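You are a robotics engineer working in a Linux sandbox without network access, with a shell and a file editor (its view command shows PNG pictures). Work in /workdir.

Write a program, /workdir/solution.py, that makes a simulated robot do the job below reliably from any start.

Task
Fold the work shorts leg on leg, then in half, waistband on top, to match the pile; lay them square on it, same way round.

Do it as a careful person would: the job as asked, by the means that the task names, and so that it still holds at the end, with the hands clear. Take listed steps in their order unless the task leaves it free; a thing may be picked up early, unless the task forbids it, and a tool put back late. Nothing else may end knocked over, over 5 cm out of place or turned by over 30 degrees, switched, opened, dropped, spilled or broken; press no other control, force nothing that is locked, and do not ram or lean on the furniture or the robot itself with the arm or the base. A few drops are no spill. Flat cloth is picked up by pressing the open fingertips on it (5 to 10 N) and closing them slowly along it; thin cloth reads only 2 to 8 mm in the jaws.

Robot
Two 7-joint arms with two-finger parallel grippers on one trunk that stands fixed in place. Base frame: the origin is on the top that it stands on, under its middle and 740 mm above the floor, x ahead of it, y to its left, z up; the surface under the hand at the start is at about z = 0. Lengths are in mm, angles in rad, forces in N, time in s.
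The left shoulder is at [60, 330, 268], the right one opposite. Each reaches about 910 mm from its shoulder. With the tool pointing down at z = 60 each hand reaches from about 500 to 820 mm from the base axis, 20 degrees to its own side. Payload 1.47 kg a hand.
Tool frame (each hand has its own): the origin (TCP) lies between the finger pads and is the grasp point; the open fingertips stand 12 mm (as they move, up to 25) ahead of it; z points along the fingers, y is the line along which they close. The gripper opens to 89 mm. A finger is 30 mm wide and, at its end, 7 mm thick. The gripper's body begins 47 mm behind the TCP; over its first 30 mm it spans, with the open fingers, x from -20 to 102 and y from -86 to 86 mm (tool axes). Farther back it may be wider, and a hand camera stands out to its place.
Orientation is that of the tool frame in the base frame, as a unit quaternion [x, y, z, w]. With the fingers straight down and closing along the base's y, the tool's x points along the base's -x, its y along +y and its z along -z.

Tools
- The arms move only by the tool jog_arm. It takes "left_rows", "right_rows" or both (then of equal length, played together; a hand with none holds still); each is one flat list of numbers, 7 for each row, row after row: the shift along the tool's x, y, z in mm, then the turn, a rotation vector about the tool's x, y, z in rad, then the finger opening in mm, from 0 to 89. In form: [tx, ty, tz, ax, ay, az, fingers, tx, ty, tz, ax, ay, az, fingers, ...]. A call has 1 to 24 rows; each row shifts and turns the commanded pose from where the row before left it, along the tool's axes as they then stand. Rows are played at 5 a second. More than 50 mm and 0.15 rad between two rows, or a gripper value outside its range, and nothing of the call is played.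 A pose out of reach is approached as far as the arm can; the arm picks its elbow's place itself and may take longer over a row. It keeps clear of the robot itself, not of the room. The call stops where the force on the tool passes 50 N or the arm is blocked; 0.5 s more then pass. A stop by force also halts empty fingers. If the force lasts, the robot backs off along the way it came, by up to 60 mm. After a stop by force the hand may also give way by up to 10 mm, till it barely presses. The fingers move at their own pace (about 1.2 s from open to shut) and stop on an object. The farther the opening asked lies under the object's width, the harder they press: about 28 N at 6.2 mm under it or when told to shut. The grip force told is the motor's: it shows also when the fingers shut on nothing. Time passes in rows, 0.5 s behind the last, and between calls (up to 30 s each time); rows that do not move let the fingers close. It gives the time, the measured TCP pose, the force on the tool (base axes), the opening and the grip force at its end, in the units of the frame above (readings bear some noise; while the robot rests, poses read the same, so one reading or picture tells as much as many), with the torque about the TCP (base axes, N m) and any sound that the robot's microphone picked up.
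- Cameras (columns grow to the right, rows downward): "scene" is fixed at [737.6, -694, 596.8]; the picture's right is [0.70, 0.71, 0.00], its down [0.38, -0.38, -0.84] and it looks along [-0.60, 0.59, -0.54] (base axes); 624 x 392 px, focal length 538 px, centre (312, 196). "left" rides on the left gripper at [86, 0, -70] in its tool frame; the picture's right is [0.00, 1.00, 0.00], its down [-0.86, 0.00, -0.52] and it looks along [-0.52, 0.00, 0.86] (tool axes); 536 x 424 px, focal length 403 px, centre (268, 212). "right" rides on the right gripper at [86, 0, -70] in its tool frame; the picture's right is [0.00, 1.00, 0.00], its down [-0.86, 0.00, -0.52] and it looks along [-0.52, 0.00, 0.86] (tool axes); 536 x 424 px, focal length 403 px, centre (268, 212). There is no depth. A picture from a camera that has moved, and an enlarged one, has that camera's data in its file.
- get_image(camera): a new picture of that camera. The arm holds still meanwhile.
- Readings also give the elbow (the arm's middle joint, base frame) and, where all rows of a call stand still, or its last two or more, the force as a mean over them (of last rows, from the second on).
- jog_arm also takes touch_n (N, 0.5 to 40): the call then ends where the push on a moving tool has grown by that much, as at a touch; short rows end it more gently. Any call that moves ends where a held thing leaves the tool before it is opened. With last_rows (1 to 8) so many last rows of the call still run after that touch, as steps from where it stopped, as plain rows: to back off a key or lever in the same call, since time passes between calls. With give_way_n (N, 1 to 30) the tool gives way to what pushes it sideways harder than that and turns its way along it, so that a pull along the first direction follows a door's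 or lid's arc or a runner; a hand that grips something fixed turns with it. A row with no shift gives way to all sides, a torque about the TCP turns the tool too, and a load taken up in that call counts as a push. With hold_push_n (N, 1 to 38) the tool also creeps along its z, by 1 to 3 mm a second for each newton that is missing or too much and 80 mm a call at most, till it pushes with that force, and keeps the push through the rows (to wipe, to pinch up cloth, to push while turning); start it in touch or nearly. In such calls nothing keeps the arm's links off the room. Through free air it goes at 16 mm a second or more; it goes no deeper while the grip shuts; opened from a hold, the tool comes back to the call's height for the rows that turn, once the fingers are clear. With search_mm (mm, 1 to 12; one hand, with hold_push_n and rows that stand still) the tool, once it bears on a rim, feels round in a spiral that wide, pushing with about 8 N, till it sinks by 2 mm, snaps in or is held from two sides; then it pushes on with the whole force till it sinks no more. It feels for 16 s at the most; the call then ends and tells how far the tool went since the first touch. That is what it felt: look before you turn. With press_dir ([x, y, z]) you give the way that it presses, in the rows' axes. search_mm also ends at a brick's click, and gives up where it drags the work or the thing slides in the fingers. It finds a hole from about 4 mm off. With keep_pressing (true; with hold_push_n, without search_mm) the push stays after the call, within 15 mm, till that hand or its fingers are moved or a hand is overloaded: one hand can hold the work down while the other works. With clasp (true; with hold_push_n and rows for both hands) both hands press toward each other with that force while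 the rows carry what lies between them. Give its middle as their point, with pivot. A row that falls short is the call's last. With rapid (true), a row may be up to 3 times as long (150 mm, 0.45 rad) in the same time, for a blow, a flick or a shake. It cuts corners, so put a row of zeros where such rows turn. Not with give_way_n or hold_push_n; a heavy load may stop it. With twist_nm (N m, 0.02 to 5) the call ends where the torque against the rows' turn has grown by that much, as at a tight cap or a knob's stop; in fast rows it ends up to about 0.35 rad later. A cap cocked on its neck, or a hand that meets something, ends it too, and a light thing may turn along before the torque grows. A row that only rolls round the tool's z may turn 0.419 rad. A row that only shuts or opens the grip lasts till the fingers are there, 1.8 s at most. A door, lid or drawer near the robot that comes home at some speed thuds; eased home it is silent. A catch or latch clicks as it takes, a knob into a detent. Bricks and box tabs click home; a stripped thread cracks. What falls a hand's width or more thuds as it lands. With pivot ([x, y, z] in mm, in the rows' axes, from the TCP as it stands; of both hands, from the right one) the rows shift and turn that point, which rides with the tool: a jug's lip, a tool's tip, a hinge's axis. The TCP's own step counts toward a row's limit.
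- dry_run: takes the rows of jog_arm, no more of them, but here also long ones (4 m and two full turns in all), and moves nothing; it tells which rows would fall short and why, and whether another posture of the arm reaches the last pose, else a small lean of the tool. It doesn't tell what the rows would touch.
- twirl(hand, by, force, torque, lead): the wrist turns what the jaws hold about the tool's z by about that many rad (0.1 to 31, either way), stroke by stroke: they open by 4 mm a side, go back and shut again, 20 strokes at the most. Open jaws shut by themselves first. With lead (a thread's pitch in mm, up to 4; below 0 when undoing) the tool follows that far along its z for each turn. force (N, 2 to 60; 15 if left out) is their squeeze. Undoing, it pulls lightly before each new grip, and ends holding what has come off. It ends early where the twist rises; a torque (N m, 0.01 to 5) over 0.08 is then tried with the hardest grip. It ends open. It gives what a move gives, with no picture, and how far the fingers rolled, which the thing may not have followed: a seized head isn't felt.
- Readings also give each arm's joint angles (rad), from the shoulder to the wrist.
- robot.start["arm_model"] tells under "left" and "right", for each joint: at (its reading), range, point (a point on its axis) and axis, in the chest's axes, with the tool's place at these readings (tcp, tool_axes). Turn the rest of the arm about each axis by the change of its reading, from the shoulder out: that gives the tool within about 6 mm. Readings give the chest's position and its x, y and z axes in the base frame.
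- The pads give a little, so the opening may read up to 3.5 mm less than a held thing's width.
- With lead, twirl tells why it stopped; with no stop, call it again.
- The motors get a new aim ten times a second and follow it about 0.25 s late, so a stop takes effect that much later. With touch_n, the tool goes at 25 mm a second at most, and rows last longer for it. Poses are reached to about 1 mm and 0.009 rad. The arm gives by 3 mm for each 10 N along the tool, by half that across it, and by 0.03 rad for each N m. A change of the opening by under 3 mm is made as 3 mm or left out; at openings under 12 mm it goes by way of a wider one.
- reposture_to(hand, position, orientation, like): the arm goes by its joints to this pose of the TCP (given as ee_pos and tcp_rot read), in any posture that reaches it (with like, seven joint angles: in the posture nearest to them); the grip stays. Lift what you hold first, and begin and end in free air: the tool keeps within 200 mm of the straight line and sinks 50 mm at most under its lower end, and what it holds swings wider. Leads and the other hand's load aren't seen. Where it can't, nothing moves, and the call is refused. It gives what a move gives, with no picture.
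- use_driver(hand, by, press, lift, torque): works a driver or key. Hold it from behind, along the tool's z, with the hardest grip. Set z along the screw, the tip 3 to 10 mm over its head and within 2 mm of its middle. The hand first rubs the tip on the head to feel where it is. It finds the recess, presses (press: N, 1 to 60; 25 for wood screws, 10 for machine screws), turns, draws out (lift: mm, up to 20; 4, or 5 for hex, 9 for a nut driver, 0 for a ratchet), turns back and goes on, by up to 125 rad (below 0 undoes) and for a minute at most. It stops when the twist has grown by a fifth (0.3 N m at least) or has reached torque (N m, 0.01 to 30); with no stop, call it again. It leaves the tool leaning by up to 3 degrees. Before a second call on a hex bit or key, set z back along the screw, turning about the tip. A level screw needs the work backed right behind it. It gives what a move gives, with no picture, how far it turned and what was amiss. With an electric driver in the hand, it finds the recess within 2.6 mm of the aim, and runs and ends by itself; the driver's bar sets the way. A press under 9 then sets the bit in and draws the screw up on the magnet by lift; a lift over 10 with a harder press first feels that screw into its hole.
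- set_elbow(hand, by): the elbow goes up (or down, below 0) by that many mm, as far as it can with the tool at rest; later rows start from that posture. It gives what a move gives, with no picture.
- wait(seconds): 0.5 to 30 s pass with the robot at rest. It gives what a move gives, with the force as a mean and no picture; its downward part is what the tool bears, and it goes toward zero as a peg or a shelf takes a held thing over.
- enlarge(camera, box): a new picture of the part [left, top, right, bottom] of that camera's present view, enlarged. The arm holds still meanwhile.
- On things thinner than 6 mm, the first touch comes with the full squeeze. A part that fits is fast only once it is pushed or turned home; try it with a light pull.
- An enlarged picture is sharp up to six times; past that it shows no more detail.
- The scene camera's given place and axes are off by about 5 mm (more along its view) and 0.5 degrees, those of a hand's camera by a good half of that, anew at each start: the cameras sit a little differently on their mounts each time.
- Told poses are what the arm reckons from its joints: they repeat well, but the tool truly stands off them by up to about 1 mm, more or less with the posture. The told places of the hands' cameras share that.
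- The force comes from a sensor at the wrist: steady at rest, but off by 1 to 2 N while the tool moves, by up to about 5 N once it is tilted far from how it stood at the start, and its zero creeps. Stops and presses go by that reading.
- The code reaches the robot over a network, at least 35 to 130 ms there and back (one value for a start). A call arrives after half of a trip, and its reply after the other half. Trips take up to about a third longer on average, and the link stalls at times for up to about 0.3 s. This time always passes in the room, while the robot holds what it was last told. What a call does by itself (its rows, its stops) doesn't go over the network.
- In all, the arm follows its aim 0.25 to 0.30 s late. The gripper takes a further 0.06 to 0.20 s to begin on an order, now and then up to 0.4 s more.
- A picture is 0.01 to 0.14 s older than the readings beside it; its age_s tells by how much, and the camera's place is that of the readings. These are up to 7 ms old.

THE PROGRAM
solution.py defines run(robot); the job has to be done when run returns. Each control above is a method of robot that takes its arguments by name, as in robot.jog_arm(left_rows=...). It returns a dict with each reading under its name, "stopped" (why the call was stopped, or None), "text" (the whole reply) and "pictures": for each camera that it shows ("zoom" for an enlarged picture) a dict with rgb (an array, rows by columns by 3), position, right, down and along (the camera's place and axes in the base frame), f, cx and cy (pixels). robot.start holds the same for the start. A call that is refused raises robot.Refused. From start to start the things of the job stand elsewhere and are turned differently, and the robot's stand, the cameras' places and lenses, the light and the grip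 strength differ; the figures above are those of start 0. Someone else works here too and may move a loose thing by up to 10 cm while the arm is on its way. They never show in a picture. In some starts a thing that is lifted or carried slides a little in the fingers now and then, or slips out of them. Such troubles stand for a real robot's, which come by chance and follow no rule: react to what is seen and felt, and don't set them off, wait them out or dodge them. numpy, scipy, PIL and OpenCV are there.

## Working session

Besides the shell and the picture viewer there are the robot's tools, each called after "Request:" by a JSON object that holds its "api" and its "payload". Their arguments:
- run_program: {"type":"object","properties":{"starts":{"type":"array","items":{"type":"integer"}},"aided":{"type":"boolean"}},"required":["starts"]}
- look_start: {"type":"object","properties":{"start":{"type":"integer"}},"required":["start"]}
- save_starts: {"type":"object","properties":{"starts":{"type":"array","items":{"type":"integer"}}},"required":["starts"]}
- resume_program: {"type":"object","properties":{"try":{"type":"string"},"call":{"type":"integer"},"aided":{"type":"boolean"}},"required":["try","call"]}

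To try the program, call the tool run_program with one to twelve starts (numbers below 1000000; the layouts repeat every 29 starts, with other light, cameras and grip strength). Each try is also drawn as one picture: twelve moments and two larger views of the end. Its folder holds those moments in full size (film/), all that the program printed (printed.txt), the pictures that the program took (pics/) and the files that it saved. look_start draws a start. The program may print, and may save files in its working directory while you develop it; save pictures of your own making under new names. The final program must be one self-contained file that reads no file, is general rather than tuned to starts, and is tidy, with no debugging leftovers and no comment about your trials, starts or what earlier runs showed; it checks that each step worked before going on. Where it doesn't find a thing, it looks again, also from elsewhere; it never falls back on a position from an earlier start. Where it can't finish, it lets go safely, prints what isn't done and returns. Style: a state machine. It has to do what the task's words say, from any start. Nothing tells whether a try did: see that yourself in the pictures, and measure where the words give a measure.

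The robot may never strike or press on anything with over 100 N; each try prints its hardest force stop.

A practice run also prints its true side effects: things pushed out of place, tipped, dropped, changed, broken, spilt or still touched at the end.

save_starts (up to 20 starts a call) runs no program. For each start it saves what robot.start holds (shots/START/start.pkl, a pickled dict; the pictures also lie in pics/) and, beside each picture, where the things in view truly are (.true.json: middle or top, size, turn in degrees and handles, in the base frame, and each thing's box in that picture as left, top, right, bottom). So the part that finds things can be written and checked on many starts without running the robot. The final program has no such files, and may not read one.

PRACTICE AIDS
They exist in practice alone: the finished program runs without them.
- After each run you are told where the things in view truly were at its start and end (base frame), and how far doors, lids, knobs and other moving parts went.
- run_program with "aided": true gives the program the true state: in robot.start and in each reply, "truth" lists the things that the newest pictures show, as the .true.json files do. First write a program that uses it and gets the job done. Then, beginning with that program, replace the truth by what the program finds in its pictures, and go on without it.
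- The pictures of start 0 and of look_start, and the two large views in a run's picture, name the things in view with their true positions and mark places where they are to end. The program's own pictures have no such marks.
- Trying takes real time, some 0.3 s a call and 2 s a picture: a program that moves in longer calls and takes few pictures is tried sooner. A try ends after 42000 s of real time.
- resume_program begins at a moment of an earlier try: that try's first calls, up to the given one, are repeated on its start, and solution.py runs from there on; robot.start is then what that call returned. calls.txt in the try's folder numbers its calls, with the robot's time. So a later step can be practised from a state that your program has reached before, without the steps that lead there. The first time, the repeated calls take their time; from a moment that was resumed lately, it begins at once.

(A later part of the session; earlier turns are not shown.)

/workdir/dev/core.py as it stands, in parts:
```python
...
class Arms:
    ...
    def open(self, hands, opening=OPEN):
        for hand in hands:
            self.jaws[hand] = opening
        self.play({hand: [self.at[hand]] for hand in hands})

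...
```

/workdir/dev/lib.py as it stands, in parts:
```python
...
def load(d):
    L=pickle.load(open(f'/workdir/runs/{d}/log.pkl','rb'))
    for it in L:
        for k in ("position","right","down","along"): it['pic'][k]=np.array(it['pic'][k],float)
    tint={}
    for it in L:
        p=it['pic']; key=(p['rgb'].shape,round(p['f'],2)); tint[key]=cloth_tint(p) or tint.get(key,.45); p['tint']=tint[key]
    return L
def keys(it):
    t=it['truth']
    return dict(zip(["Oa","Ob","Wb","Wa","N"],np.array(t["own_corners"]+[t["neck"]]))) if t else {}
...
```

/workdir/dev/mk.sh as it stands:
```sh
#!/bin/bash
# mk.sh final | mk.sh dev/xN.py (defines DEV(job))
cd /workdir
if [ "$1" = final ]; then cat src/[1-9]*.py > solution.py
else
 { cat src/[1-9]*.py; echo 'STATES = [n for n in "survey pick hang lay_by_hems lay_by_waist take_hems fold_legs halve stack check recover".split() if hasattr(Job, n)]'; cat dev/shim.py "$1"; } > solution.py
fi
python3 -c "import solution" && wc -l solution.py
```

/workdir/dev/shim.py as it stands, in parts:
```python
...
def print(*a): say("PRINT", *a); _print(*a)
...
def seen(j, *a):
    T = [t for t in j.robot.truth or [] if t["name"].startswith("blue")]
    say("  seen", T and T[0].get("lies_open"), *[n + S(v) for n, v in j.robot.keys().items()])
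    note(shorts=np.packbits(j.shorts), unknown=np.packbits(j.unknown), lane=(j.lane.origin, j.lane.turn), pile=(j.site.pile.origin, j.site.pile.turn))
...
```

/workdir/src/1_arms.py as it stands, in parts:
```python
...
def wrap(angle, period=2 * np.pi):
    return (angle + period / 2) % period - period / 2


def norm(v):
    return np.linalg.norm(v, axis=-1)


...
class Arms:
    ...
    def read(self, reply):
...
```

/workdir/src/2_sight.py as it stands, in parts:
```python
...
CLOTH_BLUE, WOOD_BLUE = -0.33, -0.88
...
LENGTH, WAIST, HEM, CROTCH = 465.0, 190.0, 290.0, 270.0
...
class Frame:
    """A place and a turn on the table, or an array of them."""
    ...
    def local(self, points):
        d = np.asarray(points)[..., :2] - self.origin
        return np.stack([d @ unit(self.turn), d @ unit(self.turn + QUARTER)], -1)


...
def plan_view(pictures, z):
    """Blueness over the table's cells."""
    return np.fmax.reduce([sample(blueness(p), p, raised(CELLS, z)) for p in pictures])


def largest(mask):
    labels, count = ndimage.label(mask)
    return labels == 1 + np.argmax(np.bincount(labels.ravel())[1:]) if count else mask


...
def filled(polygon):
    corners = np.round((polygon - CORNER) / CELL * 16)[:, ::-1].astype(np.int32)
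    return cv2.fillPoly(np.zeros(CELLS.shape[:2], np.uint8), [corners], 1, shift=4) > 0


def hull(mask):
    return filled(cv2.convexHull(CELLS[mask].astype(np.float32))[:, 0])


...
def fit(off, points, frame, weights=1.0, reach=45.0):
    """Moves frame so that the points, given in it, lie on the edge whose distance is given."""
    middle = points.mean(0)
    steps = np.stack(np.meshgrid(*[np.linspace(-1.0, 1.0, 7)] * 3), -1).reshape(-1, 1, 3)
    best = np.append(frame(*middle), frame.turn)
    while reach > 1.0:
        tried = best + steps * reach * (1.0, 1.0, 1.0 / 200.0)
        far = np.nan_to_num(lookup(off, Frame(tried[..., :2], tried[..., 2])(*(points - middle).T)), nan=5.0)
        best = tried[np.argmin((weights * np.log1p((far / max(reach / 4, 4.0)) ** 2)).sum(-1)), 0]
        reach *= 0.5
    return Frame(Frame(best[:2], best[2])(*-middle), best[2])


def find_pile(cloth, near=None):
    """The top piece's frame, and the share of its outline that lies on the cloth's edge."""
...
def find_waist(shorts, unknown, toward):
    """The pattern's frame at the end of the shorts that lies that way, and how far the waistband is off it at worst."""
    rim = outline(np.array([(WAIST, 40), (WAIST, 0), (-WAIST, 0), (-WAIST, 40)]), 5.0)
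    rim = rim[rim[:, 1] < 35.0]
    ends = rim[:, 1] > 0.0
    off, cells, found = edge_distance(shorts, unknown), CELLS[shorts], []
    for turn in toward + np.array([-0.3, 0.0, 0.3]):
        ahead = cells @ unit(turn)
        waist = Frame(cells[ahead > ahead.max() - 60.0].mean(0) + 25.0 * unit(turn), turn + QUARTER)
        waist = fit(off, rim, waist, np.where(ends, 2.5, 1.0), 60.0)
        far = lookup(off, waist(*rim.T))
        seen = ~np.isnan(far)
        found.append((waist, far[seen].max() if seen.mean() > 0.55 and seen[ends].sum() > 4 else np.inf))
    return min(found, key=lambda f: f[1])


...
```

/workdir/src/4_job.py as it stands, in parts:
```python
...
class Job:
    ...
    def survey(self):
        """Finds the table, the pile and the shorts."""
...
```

View /workdir/dev/a.png

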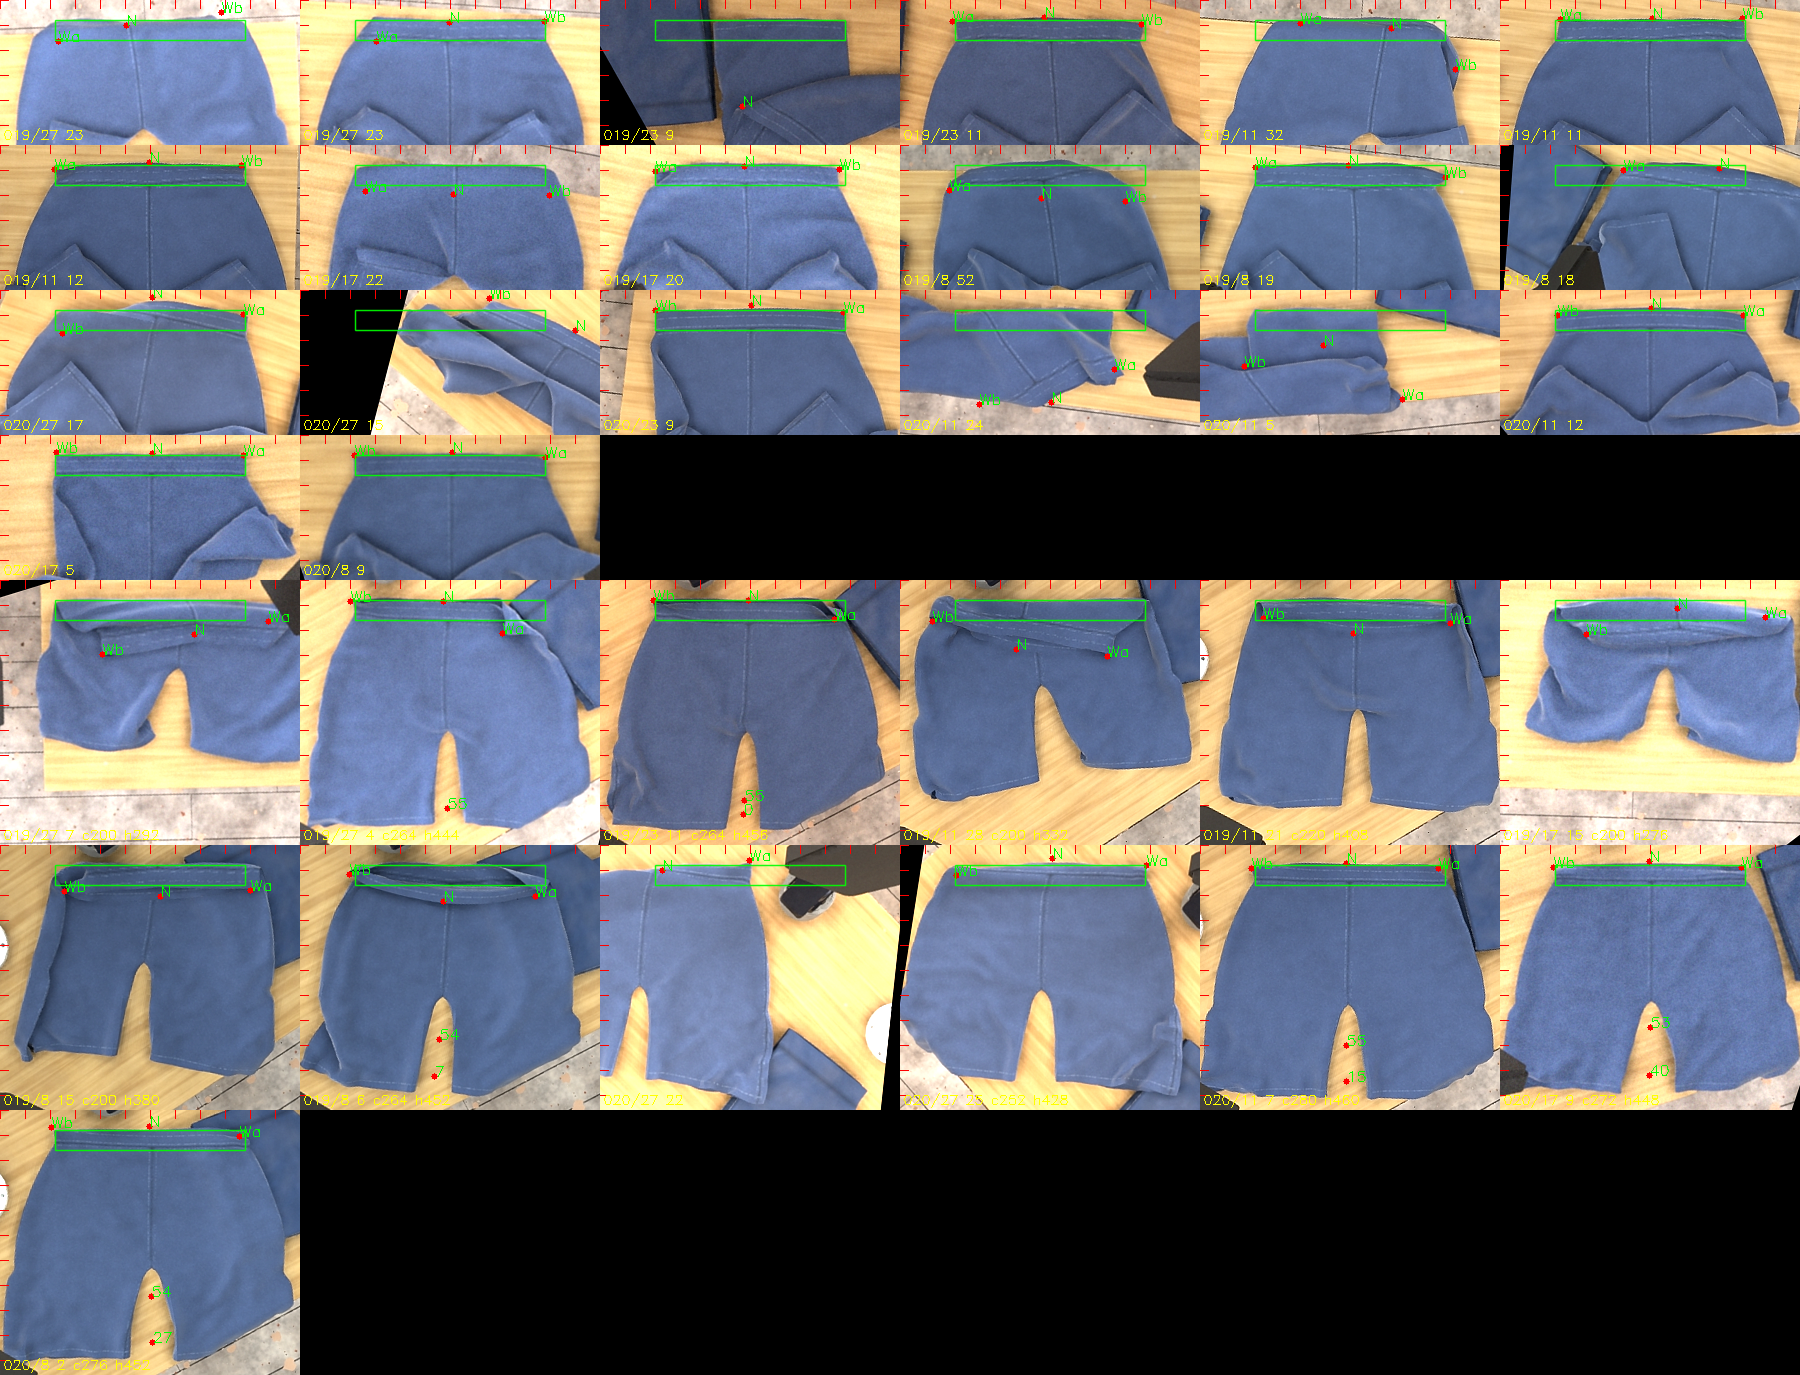

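```bash
cd /workdir && python3 - <<'E'
s=open('src/2_sight.py').read()
s=s.replace("nan=5.0)\n        best","nan=12.0)\n        best")
s=s.replace('''        seen = ~np.isnan(far)
        found.append((waist, far[seen].max() if seen.mean() > 0.55 and seen[ends].sum() > 4 else np.inf))
''','''        seen = ~np.isnan(far)
        backed = shorts[filled(waist([-WAIST, WAIST, WAIST, -WAIST], [0, 0, 130, 130]))].mean() > 0.75
        found.append((waist, far[seen].max() if backed and seen.mean() > 0.55 and seen[ends].sum() > 4 else np.inf))
''')
open('src/2_sight.py','w').write(s)
E
python3 dev/tw.py 019_start27 019_start23 019_start11 019_start17 019_start8 020_start27 020_start23 020_start11 020_start17 020_start8 && python3 -c "
import cv2; i=cv2.imread('/workdir/dev/a.png'); cv2.imwrite('/workdir/dev/a.png',cv2.resize(i,None,fx=.75,fy=.75,interpolation=cv2.INTER_AREA))"
cat > dev/tp.py <<'E'
exec(open('/workdir/dev/lib.py').read())
for d in sys.argv[1:]:
    L=load(d); P=[i for i in L if i['tag']=='survey'][:3]
    blue=plan_view([i['pic'] for i in P],25.0); wood=np.fmin.reduce([plan_view([i['pic']],0.0) for i in P])<WOOD_BLUE
    table=hull(largest(ndimage.binary_opening(wood|(blue>CLOTH_BLUE),iterations=4)))
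    t=time.time(); pile,share=find_pile((blue>CLOTH_BLUE)&table)
    T=[x for i in P for x in i['all'] or [] if 'pile' in x['name']]
    if not T: print(d,'no truth',share); continue
    T=T[0]; 
    c=np.array(T.get('middle',T.get('top')))[:2]
    print(d,f"share {share:.2f}",np.round(pile.local(c),1),'dturn',round(np.degrees(wrap(pile.turn-np.radians(T.get('turn',T.get('turn_deg',0))))),1),f"{time.time()-t:.1f}s")
E
python3 -c "
import pickle
L=pickle.load(open('/workdir/runs/020_start8/log.pkl','rb')); print([ {k:v for k,v in x.items()} for x in L[2]['all']])"; ls shots | head -40
```

```text
[{'name': 'blue work shorts', 'centre': [309.0, -142.0, 27.0], 'corners': [[270.0, 48.0, 6.0], [192.0, -22.0, 2.0], [252.0, -281.0, 20.0], [461.0, -180.0, 14.0]], 'top_z': 85.0, 'own_corners': [[283.0, -90.0, 1.0], [243.0, -208.0, 1.0], [261.0, -153.0, 13.0], [227.0, -109.0, 1.0]], 'lies_open': 0.24, 'neck': [235.0, -263.0, 33.0]}]
0
1
10
11
12
13
14
15
16
17
18
19
2
20
21
22
23
24
25
26
27
28
3
4
5
6
7
8
9
```

View /workdir/dev/a.png

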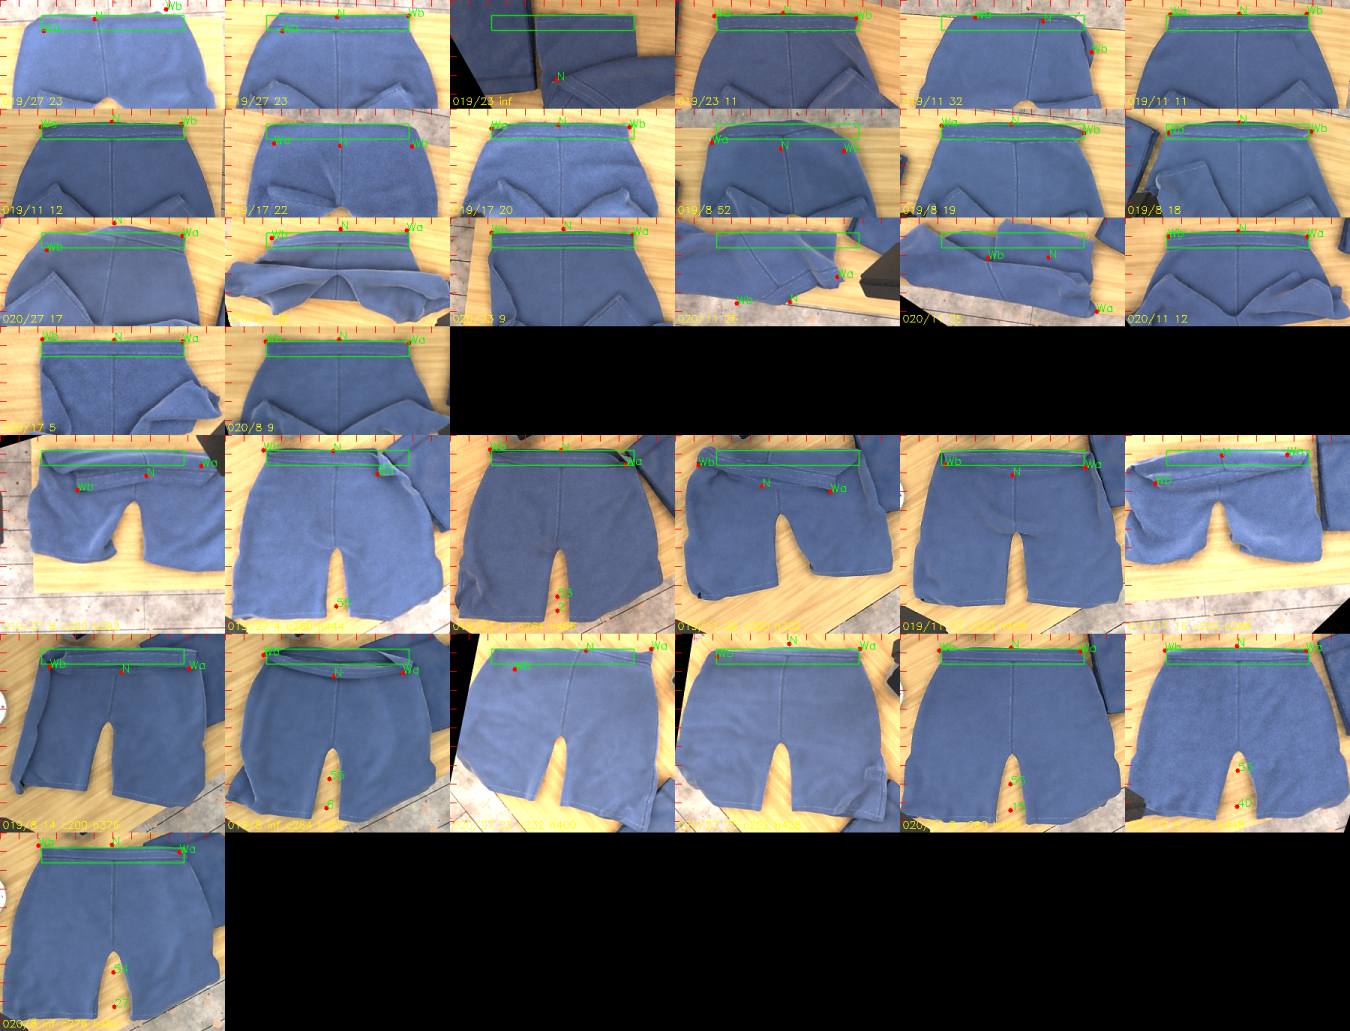

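```bash
cd /workdir && cat > dev/xs.py <<'E'
def DEV(job):
    job.survey()
E
dev/mk.sh dev/xs.py; python3 -c "
import json,glob
print(open(glob.glob('/workdir/shots/3/pics/*scene*.true.json')[0]).read()[:1500])"
```

```text
1201 solution.py
{"time_s": 0.0, "things": [{"name": "blue work shorts", "centre": [293.0, -414.0, 27.0], "corners": [[202.0, -243.0, 6.0], [147.0, -332.0, 2.0], [289.0, -566.0, 28.0], [451.0, -400.0, 2.0]], "top_z": 86.0, "own_corners": [[253.0, -373.0, 1.0], [247.0, -496.0, 1.0], [249.0, -440.0, 13.0], [204.0, -405.0, 1.0]], "lies_open": 0.24, "neck": [255.0, -552.0, 34.0], "box": [100, 248, 293, 392]}, {"name": "folded work shorts", "centre": [257.0, 71.0, 24.0], "size": [317.0, 278.0, 16.0], "yaw": 110.0, "tilt": 0, "foot_top_z": [16.0, 32.0], "box": [341, 187, 548, 299]}, {"name": "folded work shorts", "centre": [280.0, 66.0, 8.0], "size": [317.0, 278.0, 16.0], "yaw": 108.0, "tilt": 0, "foot_top_z": [-3.0, 18.0], "box": [341, 231, 549, 309]}]}
```

Request:
{"api": "run_program", "payload": {"starts": [29,30,31,32,33,34,35,36,37,38], "aided": true}}

```text
start 29: the program ran to its end; ended at 10 s after 6 calls; force stops 0; side effects: none; picture: runs/021_start29/film.png
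truly, at the start (base frame, mm): blue work shorts middle [318.0, -344.0, 27.0], its own corners (two of the hem, then the upper outer ends) [[272.0, -307.0, 2.0], [283.0, -432.0, 1.0], [278.0, -374.0, 13.0], [229.0, -346.0, 1.0]], the middle of its top edge [298.0, -485.0, 34.0], 24% lying open; folded work shorts middle [227.0, 42.0, 24.0], turned 89.0 degrees; folded work shorts middle [247.0, 43.0, 8.0], turned 87.0 degrees
truly, at the end (base frame, mm): blue work shorts middle [318.0, -344.0, 27.0], its own corners (two of the hem, then the upper outer ends) [[272.0, -307.0, 2.0], [283.0, -432.0, 1.0], [278.0, -374.0, 13.0], [229.0, -346.0, 1.0]], the middle of its top edge [298.0, -485.0, 34.0], 24% lying open

start 30: the program ran to its end; ended at 10 s after 6 calls; force stops 0; side effects: none; picture: runs/021_start30/film.png
truly, at the start (base frame, mm): blue work shorts middle [353.0, -201.0, 27.0], its own corners (two of the hem, then the upper outer ends) [[324.0, -150.0, 2.0], [288.0, -269.0, 1.0], [304.0, -214.0, 13.0], [269.0, -170.0, 1.0]], the middle of its top edge [282.0, -324.0, 34.0], 24% lying open; folded work shorts middle [372.0, 300.0, 24.0], turned 95.0 degrees; folded work shorts middle [391.0, 301.0, 8.0], turned 92.0 degrees
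truly, at the end (base frame, mm): blue work shorts middle [353.0, -201.0, 27.0], its own corners (two of the hem, then the upper outer ends) [[324.0, -150.0, 2.0], [288.0, -269.0, 1.0], [304.0, -214.0, 13.0], [269.0, -170.0, 1.0]], the middle of its top edge [282.0, -324.0, 34.0], 24% lying open

start 31: the program ran to its end; ended at 10 s after 6 calls; force stops 0; side effects: none; picture: runs/021_start31/film.png
truly, at the start (base frame, mm): blue work shorts middle [241.0, -52.0, 27.0], its own corners (two of the hem, then the upper outer ends) [[227.0, 4.0, 2.0], [160.0, -101.0, 1.0], [191.0, -52.0, 13.0], [169.0, 0.0, 1.0]], the middle of its top edge [139.0, -152.0, 33.0], 24% lying open; folded work shorts middle [500.0, 425.0, 24.0], turned 46.0 degrees; folded work shorts middle [515.0, 414.0, 8.0], turned 44.0 degrees
truly, at the end (base frame, mm): blue work shorts middle [241.0, -52.0, 27.0], its own corners (two of the hem, then the upper outer ends) [[227.0, 4.0, 2.0], [160.0, -101.0, 1.0], [191.0, -52.0, 13.0], [169.0, 0.0, 1.0]], the middle of its top edge [139.0, -152.0, 33.0], 24% lying open

start 32: the program ran to its end; ended at 10 s after 6 calls; force stops 0; side effects: none; picture: runs/021_start32/film.png
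truly, at the start (base frame, mm): blue work shorts middle [293.0, -414.0, 27.0], its own corners (two of the hem, then the upper outer ends) [[253.0, -373.0, 1.0], [247.0, -496.0, 1.0], [249.0, -440.0, 13.0], [204.0, -405.0, 1.0]], the middle of its top edge [255.0, -552.0, 34.0], 24% lying open; folded work shorts middle [257.0, 71.0, 24.0], turned 110.0 degrees; folded work shorts middle [280.0, 66.0, 8.0], turned 108.0 degrees
truly, at the end (base frame, mm): blue work shorts middle [293.0, -414.0, 27.0], its own corners (two of the hem, then the upper outer ends) [[253.0, -373.0, 1.0], [247.0, -496.0, 1.0], [249.0, -440.0, 13.0], [204.0, -405.0, 1.0]], the middle of its top edge [255.0, -552.0, 34.0], 24% lying open

start 33: the program ran to its end; ended at 10 s after 6 calls; force stops 0; side effects: none; picture: runs/021_start33/film.png
truly, at the start (base frame, mm): blue work shorts middle [203.0, -34.0, 27.0], its own corners (two of the hem, then the upper outer ends) [[196.0, 23.0, 2.0], [117.0, -72.0, 1.0], [153.0, -28.0, 13.0], [138.0, 26.0, 1.0]], the middle of its top edge [90.0, -121.0, 33.0], 24% lying open; folded work shorts middle [493.0, 469.0, 24.0], turned 35.0 degrees; folded work shorts middle [496.0, 450.0, 8.0], turned 32.0 degrees
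truly, at the end (base frame, mm): blue work shorts middle [203.0, -34.0, 27.0], its own corners (two of the hem, then the upper outer ends) [[196.0, 23.0, 2.0], [117.0, -72.0, 1.0], [153.0, -28.0, 13.0], [138.0, 26.0, 1.0]], the middle of its top edge [90.0, -121.0, 33.0], 24% lying open

start 34: the program ran to its end; ended at 10 s after 6 calls; force stops 0; side effects: none; picture: runs/021_start34/film.png
truly, at the start (base frame, mm): blue work shorts middle [378.0, -238.0, 27.0], its own corners (two of the hem, then the upper outer ends) [[330.0, -206.0, 2.0], [352.0, -328.0, 1.0], [341.0, -272.0, 13.0], [290.0, -248.0, 1.0]], the middle of its top edge [372.0, -380.0, 34.0], 24% lying open; folded work shorts middle [299.0, 233.0, 24.0], turned 102.0 degrees; folded work shorts middle [316.0, 230.0, 8.0], turned 100.0 degrees
truly, at the end (base frame, mm): blue work shorts middle [378.0, -238.0, 27.0], its own corners (two of the hem, then the upper outer ends) [[330.0, -206.0, 2.0], [352.0, -328.0, 1.0], [341.0, -272.0, 13.0], [290.0, -248.0, 1.0]], the middle of its top edge [372.0, -380.0, 34.0], 24% lying open

start 35: the program ran to its end; ended at 10 s after 6 calls; force stops 0; side effects: none; picture: runs/021_start35/film.png
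truly, at the start (base frame, mm): blue work shorts middle [227.0, -5.0, 27.0], its own corners (two of the hem, then the upper outer ends) [[230.0, 53.0, 2.0], [135.0, -26.0, 1.0], [179.0, 11.0, 13.0], [174.0, 67.0, 1.0]], the middle of its top edge [99.0, -69.0, 34.0], 24% lying open; folded work shorts middle [490.0, 383.0, 24.0], turned 30.0 degrees; folded work shorts middle [488.0, 366.0, 8.0], turned 27.0 degrees
truly, at the end (base frame, mm): blue work shorts middle [227.0, -5.0, 27.0], its own corners (two of the hem, then the upper outer ends) [[230.0, 53.0, 2.0], [135.0, -26.0, 1.0], [179.0, 11.0, 13.0], [174.0, 67.0, 1.0]], the middle of its top edge [99.0, -69.0, 34.0], 24% lying open

start 36: the program ran to its end; ended at 11 s after 6 calls; force stops 0; side effects: none; picture: runs/021_start36/film.png
truly, at the start (base frame, mm): blue work shorts middle [261.0, 10.0, 27.0], its own corners (two of the hem, then the upper outer ends) [[258.0, 68.0, 1.0], [172.0, -22.0, 1.0], [211.0, 20.0, 13.0], [200.0, 76.0, 1.0]], the middle of its top edge [142.0, -68.0, 33.0], 24% lying open; folded work shorts middle [504.0, 399.0, 24.0], turned 32.0 degrees; folded work shorts middle [504.0, 381.0, 8.0], turned 29.0 degrees
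truly, at the end (base frame, mm): blue work shorts middle [261.0, 10.0, 27.0], its own corners (two of the hem, then the upper outer ends) [[258.0, 68.0, 1.0], [172.0, -22.0, 1.0], [211.0, 20.0, 13.0], [200.0, 76.0, 1.0]], the middle of its top edge [142.0, -68.0, 33.0], 24% lying open

start 37: the program ran to its end; ended at 10 s after 6 calls; force stops 0; side effects: none; picture: runs/021_start37/film.png
truly, at the start (base frame, mm): blue work shorts middle [309.0, -142.0, 27.0], its own corners (two of the hem, then the upper outer ends) [[283.0, -90.0, 1.0], [243.0, -208.0, 1.0], [261.0, -153.0, 13.0], [227.0, -109.0, 1.0]], the middle of its top edge [235.0, -263.0, 33.0], 24% lying open; folded work shorts middle [299.0, 250.0, 24.0], turned 82.0 degrees; folded work shorts middle [316.0, 241.0, 8.0], turned 80.0 degrees
truly, at the end (base frame, mm): blue work shorts middle [309.0, -142.0, 27.0], its own corners (two of the hem, then the upper outer ends) [[283.0, -90.0, 1.0], [243.0, -208.0, 1.0], [261.0, -153.0, 13.0], [227.0, -109.0, 1.0]], the middle of its top edge [235.0, -263.0, 33.0], 24% lying open

start 38: the program ran to its end; ended at 10 s after 6 calls; force stops 0; side effects: none; picture: runs/021_start38/film.png
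truly, at the start (base frame, mm): blue work shorts middle [292.0, -157.0, 27.0], its own corners (two of the hem, then the upper outer ends) [[267.0, -106.0, 1.0], [224.0, -222.0, 1.0], [243.0, -168.0, 13.0], [211.0, -122.0, 1.0]], the middle of its top edge [214.0, -277.0, 34.0], 24% lying open; folded work shorts middle [284.0, 233.0, 24.0], turned 89.0 degrees; folded work shorts middle [304.0, 232.0, 8.0], turned 86.0 degrees
truly, at the end (base frame, mm): blue work shorts middle [292.0, -157.0, 27.0], its own corners (two of the hem, then the upper outer ends) [[267.0, -106.0, 1.0], [224.0, -222.0, 1.0], [243.0, -168.0, 13.0], [211.0, -122.0, 1.0]], the middle of its top edge [214.0, -277.0, 34.0], 24% lying open
```

Request:
{"api": "run_program", "payload": {"starts": [39,41,43,44,48,51,53,54,55,57], "aided": true}}

```text
start 39: the program ran to its end; ended at 10 s after 6 calls; force stops 0; side effects: none; picture: runs/022_start39/film.png
truly, at the start (base frame, mm): blue work shorts middle [211.0, -36.0, 27.0], its own corners (two of the hem, then the upper outer ends) [[184.0, 15.0, 2.0], [144.0, -103.0, 1.0], [162.0, -48.0, 13.0], [128.0, -3.0, 1.0]], the middle of its top edge [137.0, -158.0, 34.0], 24% lying open; folded work shorts middle [503.0, 408.0, 24.0], turned 55.0 degrees; folded work shorts middle [514.0, 395.0, 8.0], turned 52.0 degrees
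truly, at the end (base frame, mm): blue work shorts middle [211.0, -36.0, 27.0], its own corners (two of the hem, then the upper outer ends) [[184.0, 15.0, 2.0], [144.0, -103.0, 1.0], [162.0, -48.0, 13.0], [128.0, -3.0, 1.0]], the middle of its top edge [137.0, -158.0, 34.0], 24% lying open

start 41: the program ran to its end; ended at 10 s after 6 calls; force stops 0; side effects: none; picture: runs/022_start41/film.png
truly, at the start (base frame, mm): blue work shorts middle [188.0, 22.0, 27.0], its own corners (two of the hem, then the upper outer ends) [[175.0, 78.0, 2.0], [106.0, -25.0, 1.0], [137.0, 23.0, 13.0], [117.0, 75.0, 1.0]], the middle of its top edge [85.0, -76.0, 33.0], 24% lying open; folded work shorts middle [530.0, 463.0, 24.0], turned 45.0 degrees; folded work shorts middle [546.0, 451.0, 8.0], turned 43.0 degrees
truly, at the end (base frame, mm): blue work shorts middle [188.0, 22.0, 27.0], its own corners (two of the hem, then the upper outer ends) [[175.0, 78.0, 2.0], [106.0, -25.0, 1.0], [137.0, 23.0, 13.0], [117.0, 75.0, 1.0]], the middle of its top edge [85.0, -76.0, 33.0], 24% lying open

start 43: the program ran to its end; ended at 10 s after 6 calls; force stops 0; side effects: none; picture: runs/022_start43/film.png
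truly, at the start (base frame, mm): blue work shorts middle [234.0, 14.0, 27.0], its own corners (two of the hem, then the upper outer ends) [[221.0, 71.0, 2.0], [152.0, -32.0, 1.0], [183.0, 16.0, 13.0], [163.0, 68.0, 1.0]], the middle of its top edge [130.0, -83.0, 34.0], 24% lying open; folded work shorts middle [474.0, 448.0, 24.0], turned 46.0 degrees; folded work shorts middle [490.0, 436.0, 8.0], turned 43.0 degrees
truly, at the end (base frame, mm): blue work shorts middle [234.0, 14.0, 27.0], its own corners (two of the hem, then the upper outer ends) [[221.0, 71.0, 2.0], [152.0, -32.0, 1.0], [183.0, 16.0, 13.0], [163.0, 68.0, 1.0]], the middle of its top edge [130.0, -83.0, 34.0], 24% lying open

start 44: the program ran to its end; ended at 10 s after 6 calls; force stops 0; side effects: none; picture: runs/022_start44/film.png
truly, at the start (base frame, mm): blue work shorts middle [354.0, -135.0, 27.0], its own corners (two of the hem, then the upper outer ends) [[330.0, -83.0, 1.0], [284.0, -198.0, 1.0], [305.0, -145.0, 13.0], [274.0, -98.0, 1.0]], the middle of its top edge [274.0, -253.0, 33.0], 24% lying open; folded work shorts middle [363.0, 314.0, 24.0], turned 100.0 degrees; folded work shorts middle [380.0, 312.0, 8.0], turned 97.0 degrees
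truly, at the end (base frame, mm): blue work shorts middle [354.0, -135.0, 27.0], its own corners (two of the hem, then the upper outer ends) [[330.0, -83.0, 1.0], [284.0, -198.0, 1.0], [305.0, -145.0, 13.0], [274.0, -98.0, 1.0]], the middle of its top edge [274.0, -253.0, 33.0], 24% lying open

start 48: the program ran to its end; ended at 10 s after 6 calls; force stops 0; side effects: none; picture: runs/022_start48/film.png
truly, at the start (base frame, mm): blue work shorts middle [295.0, -105.0, 27.0], its own corners (two of the hem, then the upper outer ends) [[247.0, -73.0, 1.0], [268.0, -195.0, 1.0], [258.0, -139.0, 13.0], [207.0, -115.0, 1.0]], the middle of its top edge [287.0, -247.0, 34.0], 24% lying open
truly, at the end (base frame, mm): blue work shorts middle [295.0, -105.0, 27.0], its own corners (two of the hem, then the upper outer ends) [[247.0, -73.0, 1.0], [268.0, -195.0, 1.0], [258.0, -139.0, 13.0], [207.0, -115.0, 1.0]], the middle of its top edge [287.0, -247.0, 34.0], 24% lying open

start 51: the program ran to its end; ended at 10 s after 6 calls; force stops 0; side effects: none; picture: runs/022_start51/film.png
truly, at the start (base frame, mm): blue work shorts middle [147.0, -56.0, 27.0], its own corners (two of the hem, then the upper outer ends) [[142.0, 2.0, 2.0], [60.0, -92.0, 1.0], [97.0, -48.0, 13.0], [84.0, 7.0, 1.0]], the middle of its top edge [32.0, -140.0, 33.0], 24% lying open; folded work shorts middle [552.0, 353.0, 24.0], turned 48.0 degrees; folded work shorts middle [566.0, 341.0, 8.0], turned 45.0 degrees
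truly, at the end (base frame, mm): blue work shorts middle [147.0, -56.0, 27.0], its own corners (two of the hem, then the upper outer ends) [[142.0, 2.0, 2.0], [60.0, -92.0, 1.0], [97.0, -48.0, 13.0], [84.0, 7.0, 1.0]], the middle of its top edge [32.0, -140.0, 33.0], 24% lying open

start 53: the program ran to its end; ended at 14 s after 7 calls; force stops 0; side effects: none; picture: runs/022_start53/film.png
truly, at the start (base frame, mm): blue work shorts middle [161.0, -66.0, 27.0], its own corners (two of the hem, then the upper outer ends) [[166.0, -9.0, 2.0], [68.0, -85.0, 1.0], [113.0, -49.0, 13.0], [110.0, 7.0, 1.0]], the middle of its top edge [32.0, -127.0, 33.0], 24% lying open
truly, at the end (base frame, mm): blue work shorts middle [161.0, -66.0, 27.0], its own corners (two of the hem, then the upper outer ends) [[166.0, -9.0, 2.0], [68.0, -85.0, 1.0], [113.0, -49.0, 13.0], [110.0, 7.0, 1.0]], the middle of its top edge [32.0, -127.0, 33.0], 24% lying open

start 54: the program ran to its end; ended at 10 s after 6 calls; force stops 0; side effects: none; picture: runs/022_start54/film.png
truly, at the start (base frame, mm): blue work shorts middle [295.0, -355.0, 27.0], its own corners (two of the hem, then the upper outer ends) [[260.0, -309.0, 1.0], [240.0, -431.0, 1.0], [249.0, -375.0, 13.0], [208.0, -335.0, 1.0]], the middle of its top edge [241.0, -487.0, 33.0], 24% lying open; folded work shorts middle [244.0, 78.0, 24.0], turned 93.0 degrees; folded work shorts middle [263.0, 80.0, 8.0], turned 90.0 degrees
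truly, at the end (base frame, mm): blue work shorts middle [295.0, -355.0, 27.0], its own corners (two of the hem, then the upper outer ends) [[260.0, -309.0, 1.0], [240.0, -431.0, 1.0], [249.0, -375.0, 13.0], [208.0, -335.0, 1.0]], the middle of its top edge [241.0, -487.0, 33.0], 24% lying open

start 55: the program ran to its end; ended at 10 s after 6 calls; force stops 0; side effects: none; picture: runs/022_start55/film.png
truly, at the start (base frame, mm): blue work shorts middle [382.0, -359.0, 27.0], its own corners (two of the hem, then the upper outer ends) [[356.0, -308.0, 1.0], [316.0, -426.0, 1.0], [334.0, -371.0, 13.0], [300.0, -326.0, 1.0]], the middle of its top edge [308.0, -481.0, 33.0], 24% lying open; folded work shorts middle [255.0, 54.0, 24.0], turned 78.0 degrees; folded work shorts middle [268.0, 42.0, 8.0], turned 75.0 degrees
truly, at the end (base frame, mm): blue work shorts middle [382.0, -359.0, 27.0], its own corners (two of the hem, then the upper outer ends) [[356.0, -308.0, 1.0], [316.0, -426.0, 1.0], [334.0, -371.0, 13.0], [300.0, -326.0, 1.0]], the middle of its top edge [308.0, -481.0, 33.0], 24% lying open

start 57: the program ran to its end; ended at 10 s after 6 calls; force stops 0; side effects: none; picture: runs/022_start57/film.png
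truly, at the start (base frame, mm): blue work shorts middle [222.0, -17.0, 27.0], its own corners (two of the hem, then the upper outer ends) [[227.0, 40.0, 2.0], [130.0, -38.0, 1.0], [175.0, -1.0, 13.0], [170.0, 55.0, 1.0]], the middle of its top edge [95.0, -80.0, 33.0], 24% lying open; folded work shorts middle [528.0, 390.0, 24.0], turned 60.0 degrees; folded work shorts middle [539.0, 374.0, 8.0], turned 57.0 degrees
truly, at the end (base frame, mm): blue work shorts middle [222.0, -17.0, 27.0], its own corners (two of the hem, then the upper outer ends) [[227.0, 40.0, 2.0], [130.0, -38.0, 1.0], [175.0, -1.0, 13.0], [170.0, 55.0, 1.0]], the middle of its top edge [95.0, -80.0, 33.0], 24% lying open
```

```bash
cd /workdir; cat > dev/tp.py <<'E'
exec(open('/workdir/dev/lib.py').read())
ims=[]
for d in sys.argv[1:]:
    L=load(d); P=[i for i in L if i['tag']=='survey'][:3]
    blue=plan_view([i['pic'] for i in P],25.0); wood=np.fmin.reduce([plan_view([i['pic']],0.0) for i in P])<WOOD_BLUE
    table=hull(largest(ndimage.binary_opening(wood|(blue>CLOTH_BLUE),iterations=4)))
    t=time.time(); pile,share=find_pile((blue>CLOTH_BLUE)&table)
    n=int(d.split('start')[1])%29
    T=[x for f in glob.glob(f'/workdir/shots/{n}/pics/*.true.json') for x in json.load(open(f))['things'] if 'folded' in x['name'] and x['centre'][2]>20]
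    print(d,f"share {share:.2f}",*( (np.round(pile.local(np.array(T[0]['centre'])),0),'dturn',round(np.degrees(wrap(pile.turn-np.radians(T[0]['yaw']))),1)) if T else ()),f"{time.time()-t:.1f}s")
E
python3 dev/tp.py $(cd runs; ls -d 021* 022* 020*); cat runs/02[12]*/say.txt | grep -v -E "^(SURVEY|END|real)"; python3 dev/tplan.py $(cd runs; ls -d 021* 022* ) && python3 -c "
import cv2; print(cv2.imread('/workdir/dev/a.png').shape)"
```

```text
020_start11 share 1.00 [163. 130.] dturn -2.3 0.0s
020_start17 share 0.91 [166. 131.] dturn -2.0 0.0s
020_start2 share 1.00 [156. 127.] dturn -1.0 0.0s
020_start23 share 0.93 [164. 133.] dturn -1.5 0.0s
020_start27 share 1.00 [156. 129.] dturn -1.9 0.0s
020_start8 share 1.00 [159. 134.] dturn -1.3 0.0s
021_start29 share 1.00 [150. 137.] dturn -0.7 0.0s
021_start30 share 1.00 [159. 132.] dturn -2.5 0.0s
021_start31 share 1.00 [154. 124.] dturn -1.0 0.0s
021_start32 share 1.00 [152. 134.] dturn -1.3 0.0s
021_start33 share 1.00 [158. 131.] dturn -1.8 0.0s
021_start34 share 1.00 [159. 135.] dturn -1.4 0.0s
021_start35 share 1.00 [157. 133.] dturn -1.0 0.0s
021_start36 share 1.00 [158. 130.] dturn -1.9 0.0s
021_start37 share 0.99 [156. 132.] dturn -1.2 0.0s
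021_start38 share 1.00 [159. 128.] dturn -1.9 0.0s
022_start39 share 1.00 [157. 129.] dturn -1.6 0.0s
022_start41 share 1.00 0.0s
022_start43 share 1.00 [156. 128.] dturn -1.3 0.0s
022_start44 share 0.96 [166. 136.] dturn -2.1 0.0s
022_start48 share 0.87 0.0s
022_start51 share 1.00 0.0s
022_start53 share 1.00 [156. 131.] dturn -2.0 0.0s
022_start54 share 1.00 [160. 133.] dturn -1.6 0.0s
022_start55 share 0.99 [159. 135.] dturn -1.8 0.0s
022_start57 share 1.00 [156. 136.] dturn -1.9 0.0s
 ! reposture right 1 [-0.9, -0.5, -0.0, 2.2, -0.0, 1.4, -0.3]
(1505, 1335, 3)
```

View /workdir/dev/a.png

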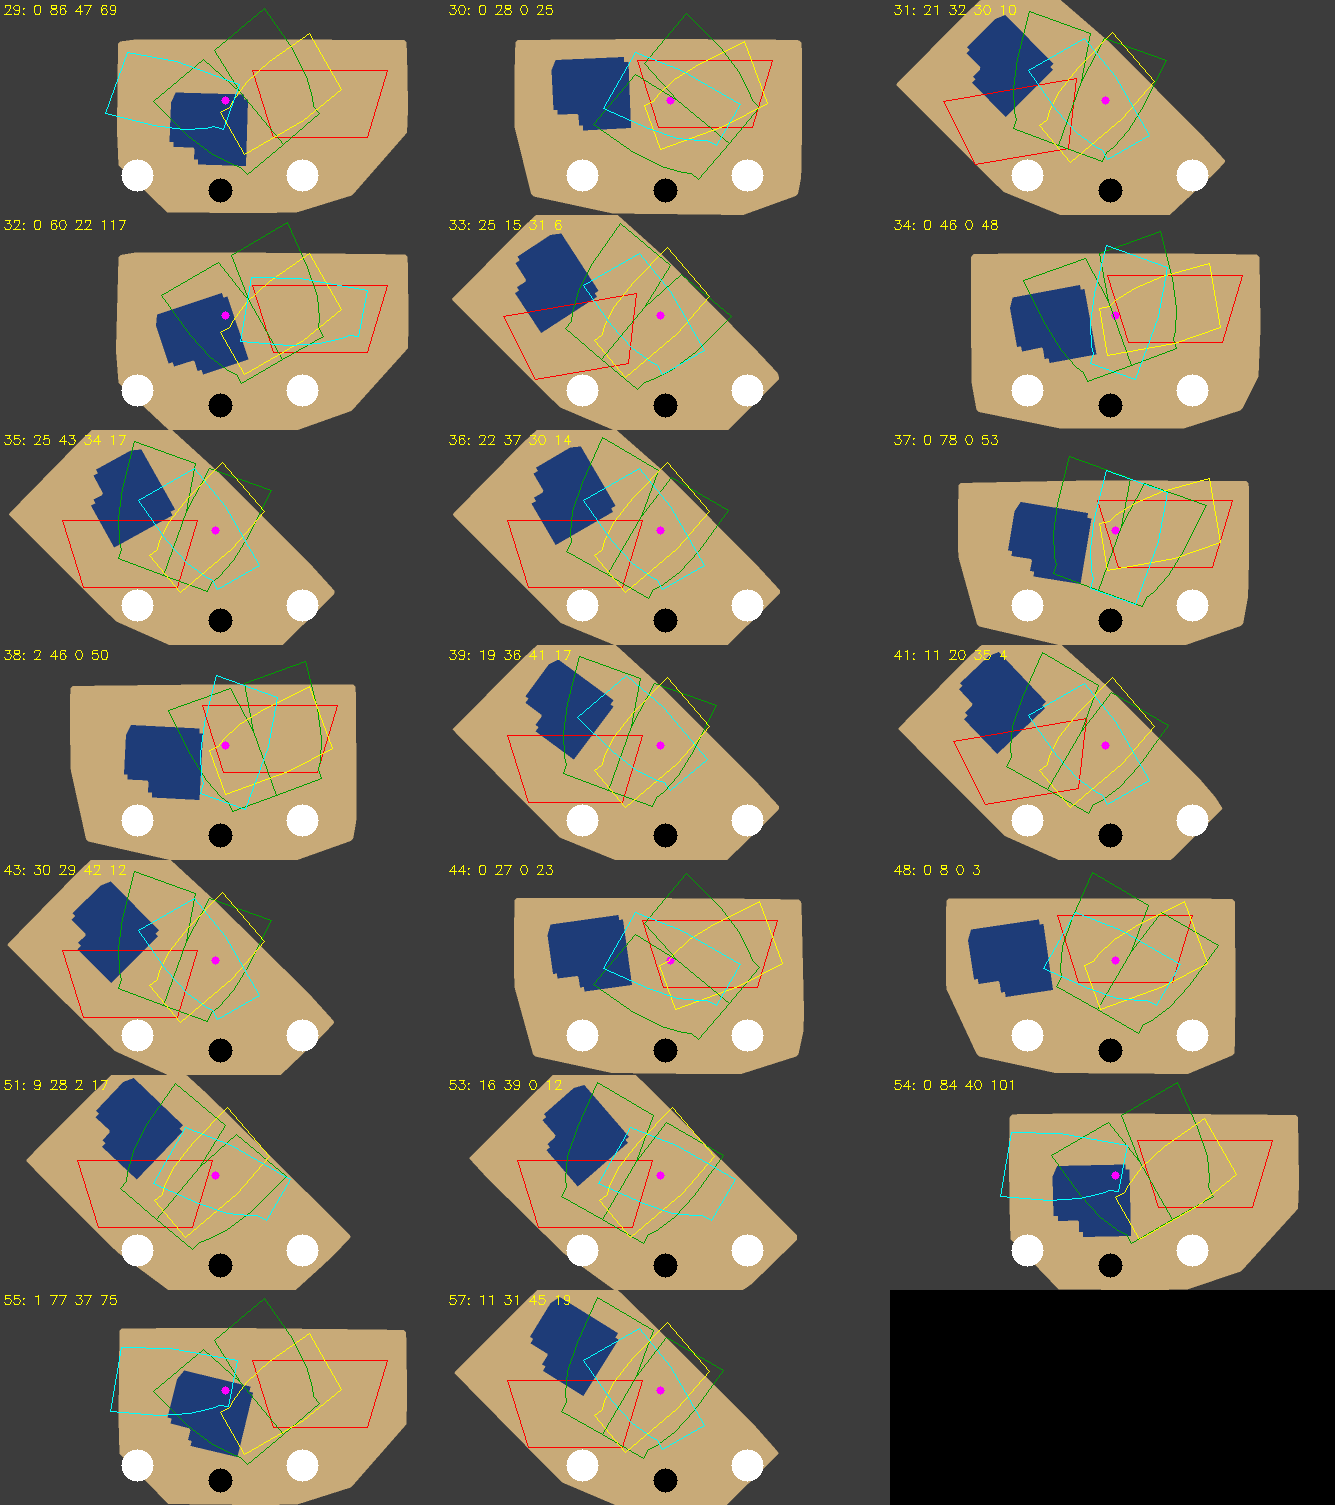

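```bash
cd /workdir
python3 - <<'E'
exec(open('/workdir/dev/lib.py').read())
for d in ['020_start27','020_start23','020_start11','020_start17','020_start8','020_start2']:
    last=None
    for it in load(d):
        n=it.get('notes',{})
        if 'shorts' in n:
            lane=Frame(*n['lane']); k=keys(it)
            if last is not None and norm(last-k['N'])<3: continue
            last=k['N']
            print(d,it['tag'],np.round(lane.origin),round(np.degrees(lane.turn)),{a:np.round(lane.local(v)).astype(int).tolist() for a,v in k.items()})
E
```

```text
020_start27 lay_by_hems [ 460. -120.] 10 {'Oa': [-7, 311], 'Ob': [31, -292], 'Wb': [-209, -151], 'Wa': [-302, 201], 'N': [-307, 17]}
020_start27 lay_by_waist [ 200. -240.] 230 {'Oa': [-455, -175], 'Ob': [-304, 310], 'Wb': [-42, 158], 'Wa': [16, -206], 'N': [10, -31]}
020_start27 lay_by_hems [ 480. -120.] 10 {'Oa': [8, 308], 'Ob': [-26, -307], 'Wb': [-146, -180], 'Wa': [-179, 179], 'N': [-175, 1]}
020_start27 lay_by_waist [ 200. -240.] 230 {'Oa': [-423, -214], 'Ob': [-332, 291], 'Wb': [14, 188], 'Wa': [22, -193], 'N': [42, -5]}
020_start23 lay_by_hems [ 460. -100.] 10 {'Oa': [-47, 260], 'Ob': [16, -294], 'Wb': [-309, -199], 'Wa': [-285, 176], 'N': [-309, -6]}
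020_start11 lay_by_hems [ 540. -120.] 0 {'Oa': [-10, 284], 'Ob': [-28, -315], 'Wb': [75, 20], 'Wa': [-27, 278], 'N': [53, 161]}
020_start11 lay_by_hems [ 540. -120.] 0 {'Oa': [-80, 272], 'Ob': [-24, -299], 'Wb': [-46, 7], 'Wa': [53, 314], 'N': [-71, 167]}
020_start11 lay_by_hems [ 540. -120.] 0 {'Oa': [-8, 272], 'Ob': [-11, -295], 'Wb': [-217, -165], 'Wa': [-185, 207], 'N': [-214, 24]}
020_start11 lay_by_waist [160.  20.] 150 {'Oa': [-389, -263], 'Ob': [-424, 284], 'Wb': [27, 191], 'Wa': [30, -184], 'N': [39, 1]}
020_start17 lay_by_hems [480. -80.] 10 {'Oa': [-34, 276], 'Ob': [16, -299], 'Wb': [-293, -137], 'Wa': [-197, 224], 'N': [-246, 47]}
020_start17 lay_by_waist [160.  40.] 160 {'Oa': [-384, -295], 'Ob': [-431, 275], 'Wb': [19, 187], 'Wa': [28, -188], 'N': [36, -5]}
020_start8 lay_by_hems [ 480. -220.] 0 {'Oa': [-28, 322], 'Ob': [-18, -263], 'Wb': [-244, -189], 'Wa': [-236, 193], 'N': [-249, 7]}
020_start8 lay_by_waist [140.  20.] 150 {'Oa': [-353, -267], 'Ob': [-439, 268], 'Wb': [28, 191], 'Wa': [20, -185], 'N': [36, -5]}
020_start2 lay_by_hems [400. 400.] 10 {'Oa': [-15, 296], 'Ob': [0, -282], 'Wb': [-257, -197], 'Wa': [-263, 167], 'N': [-283, -21]}
```

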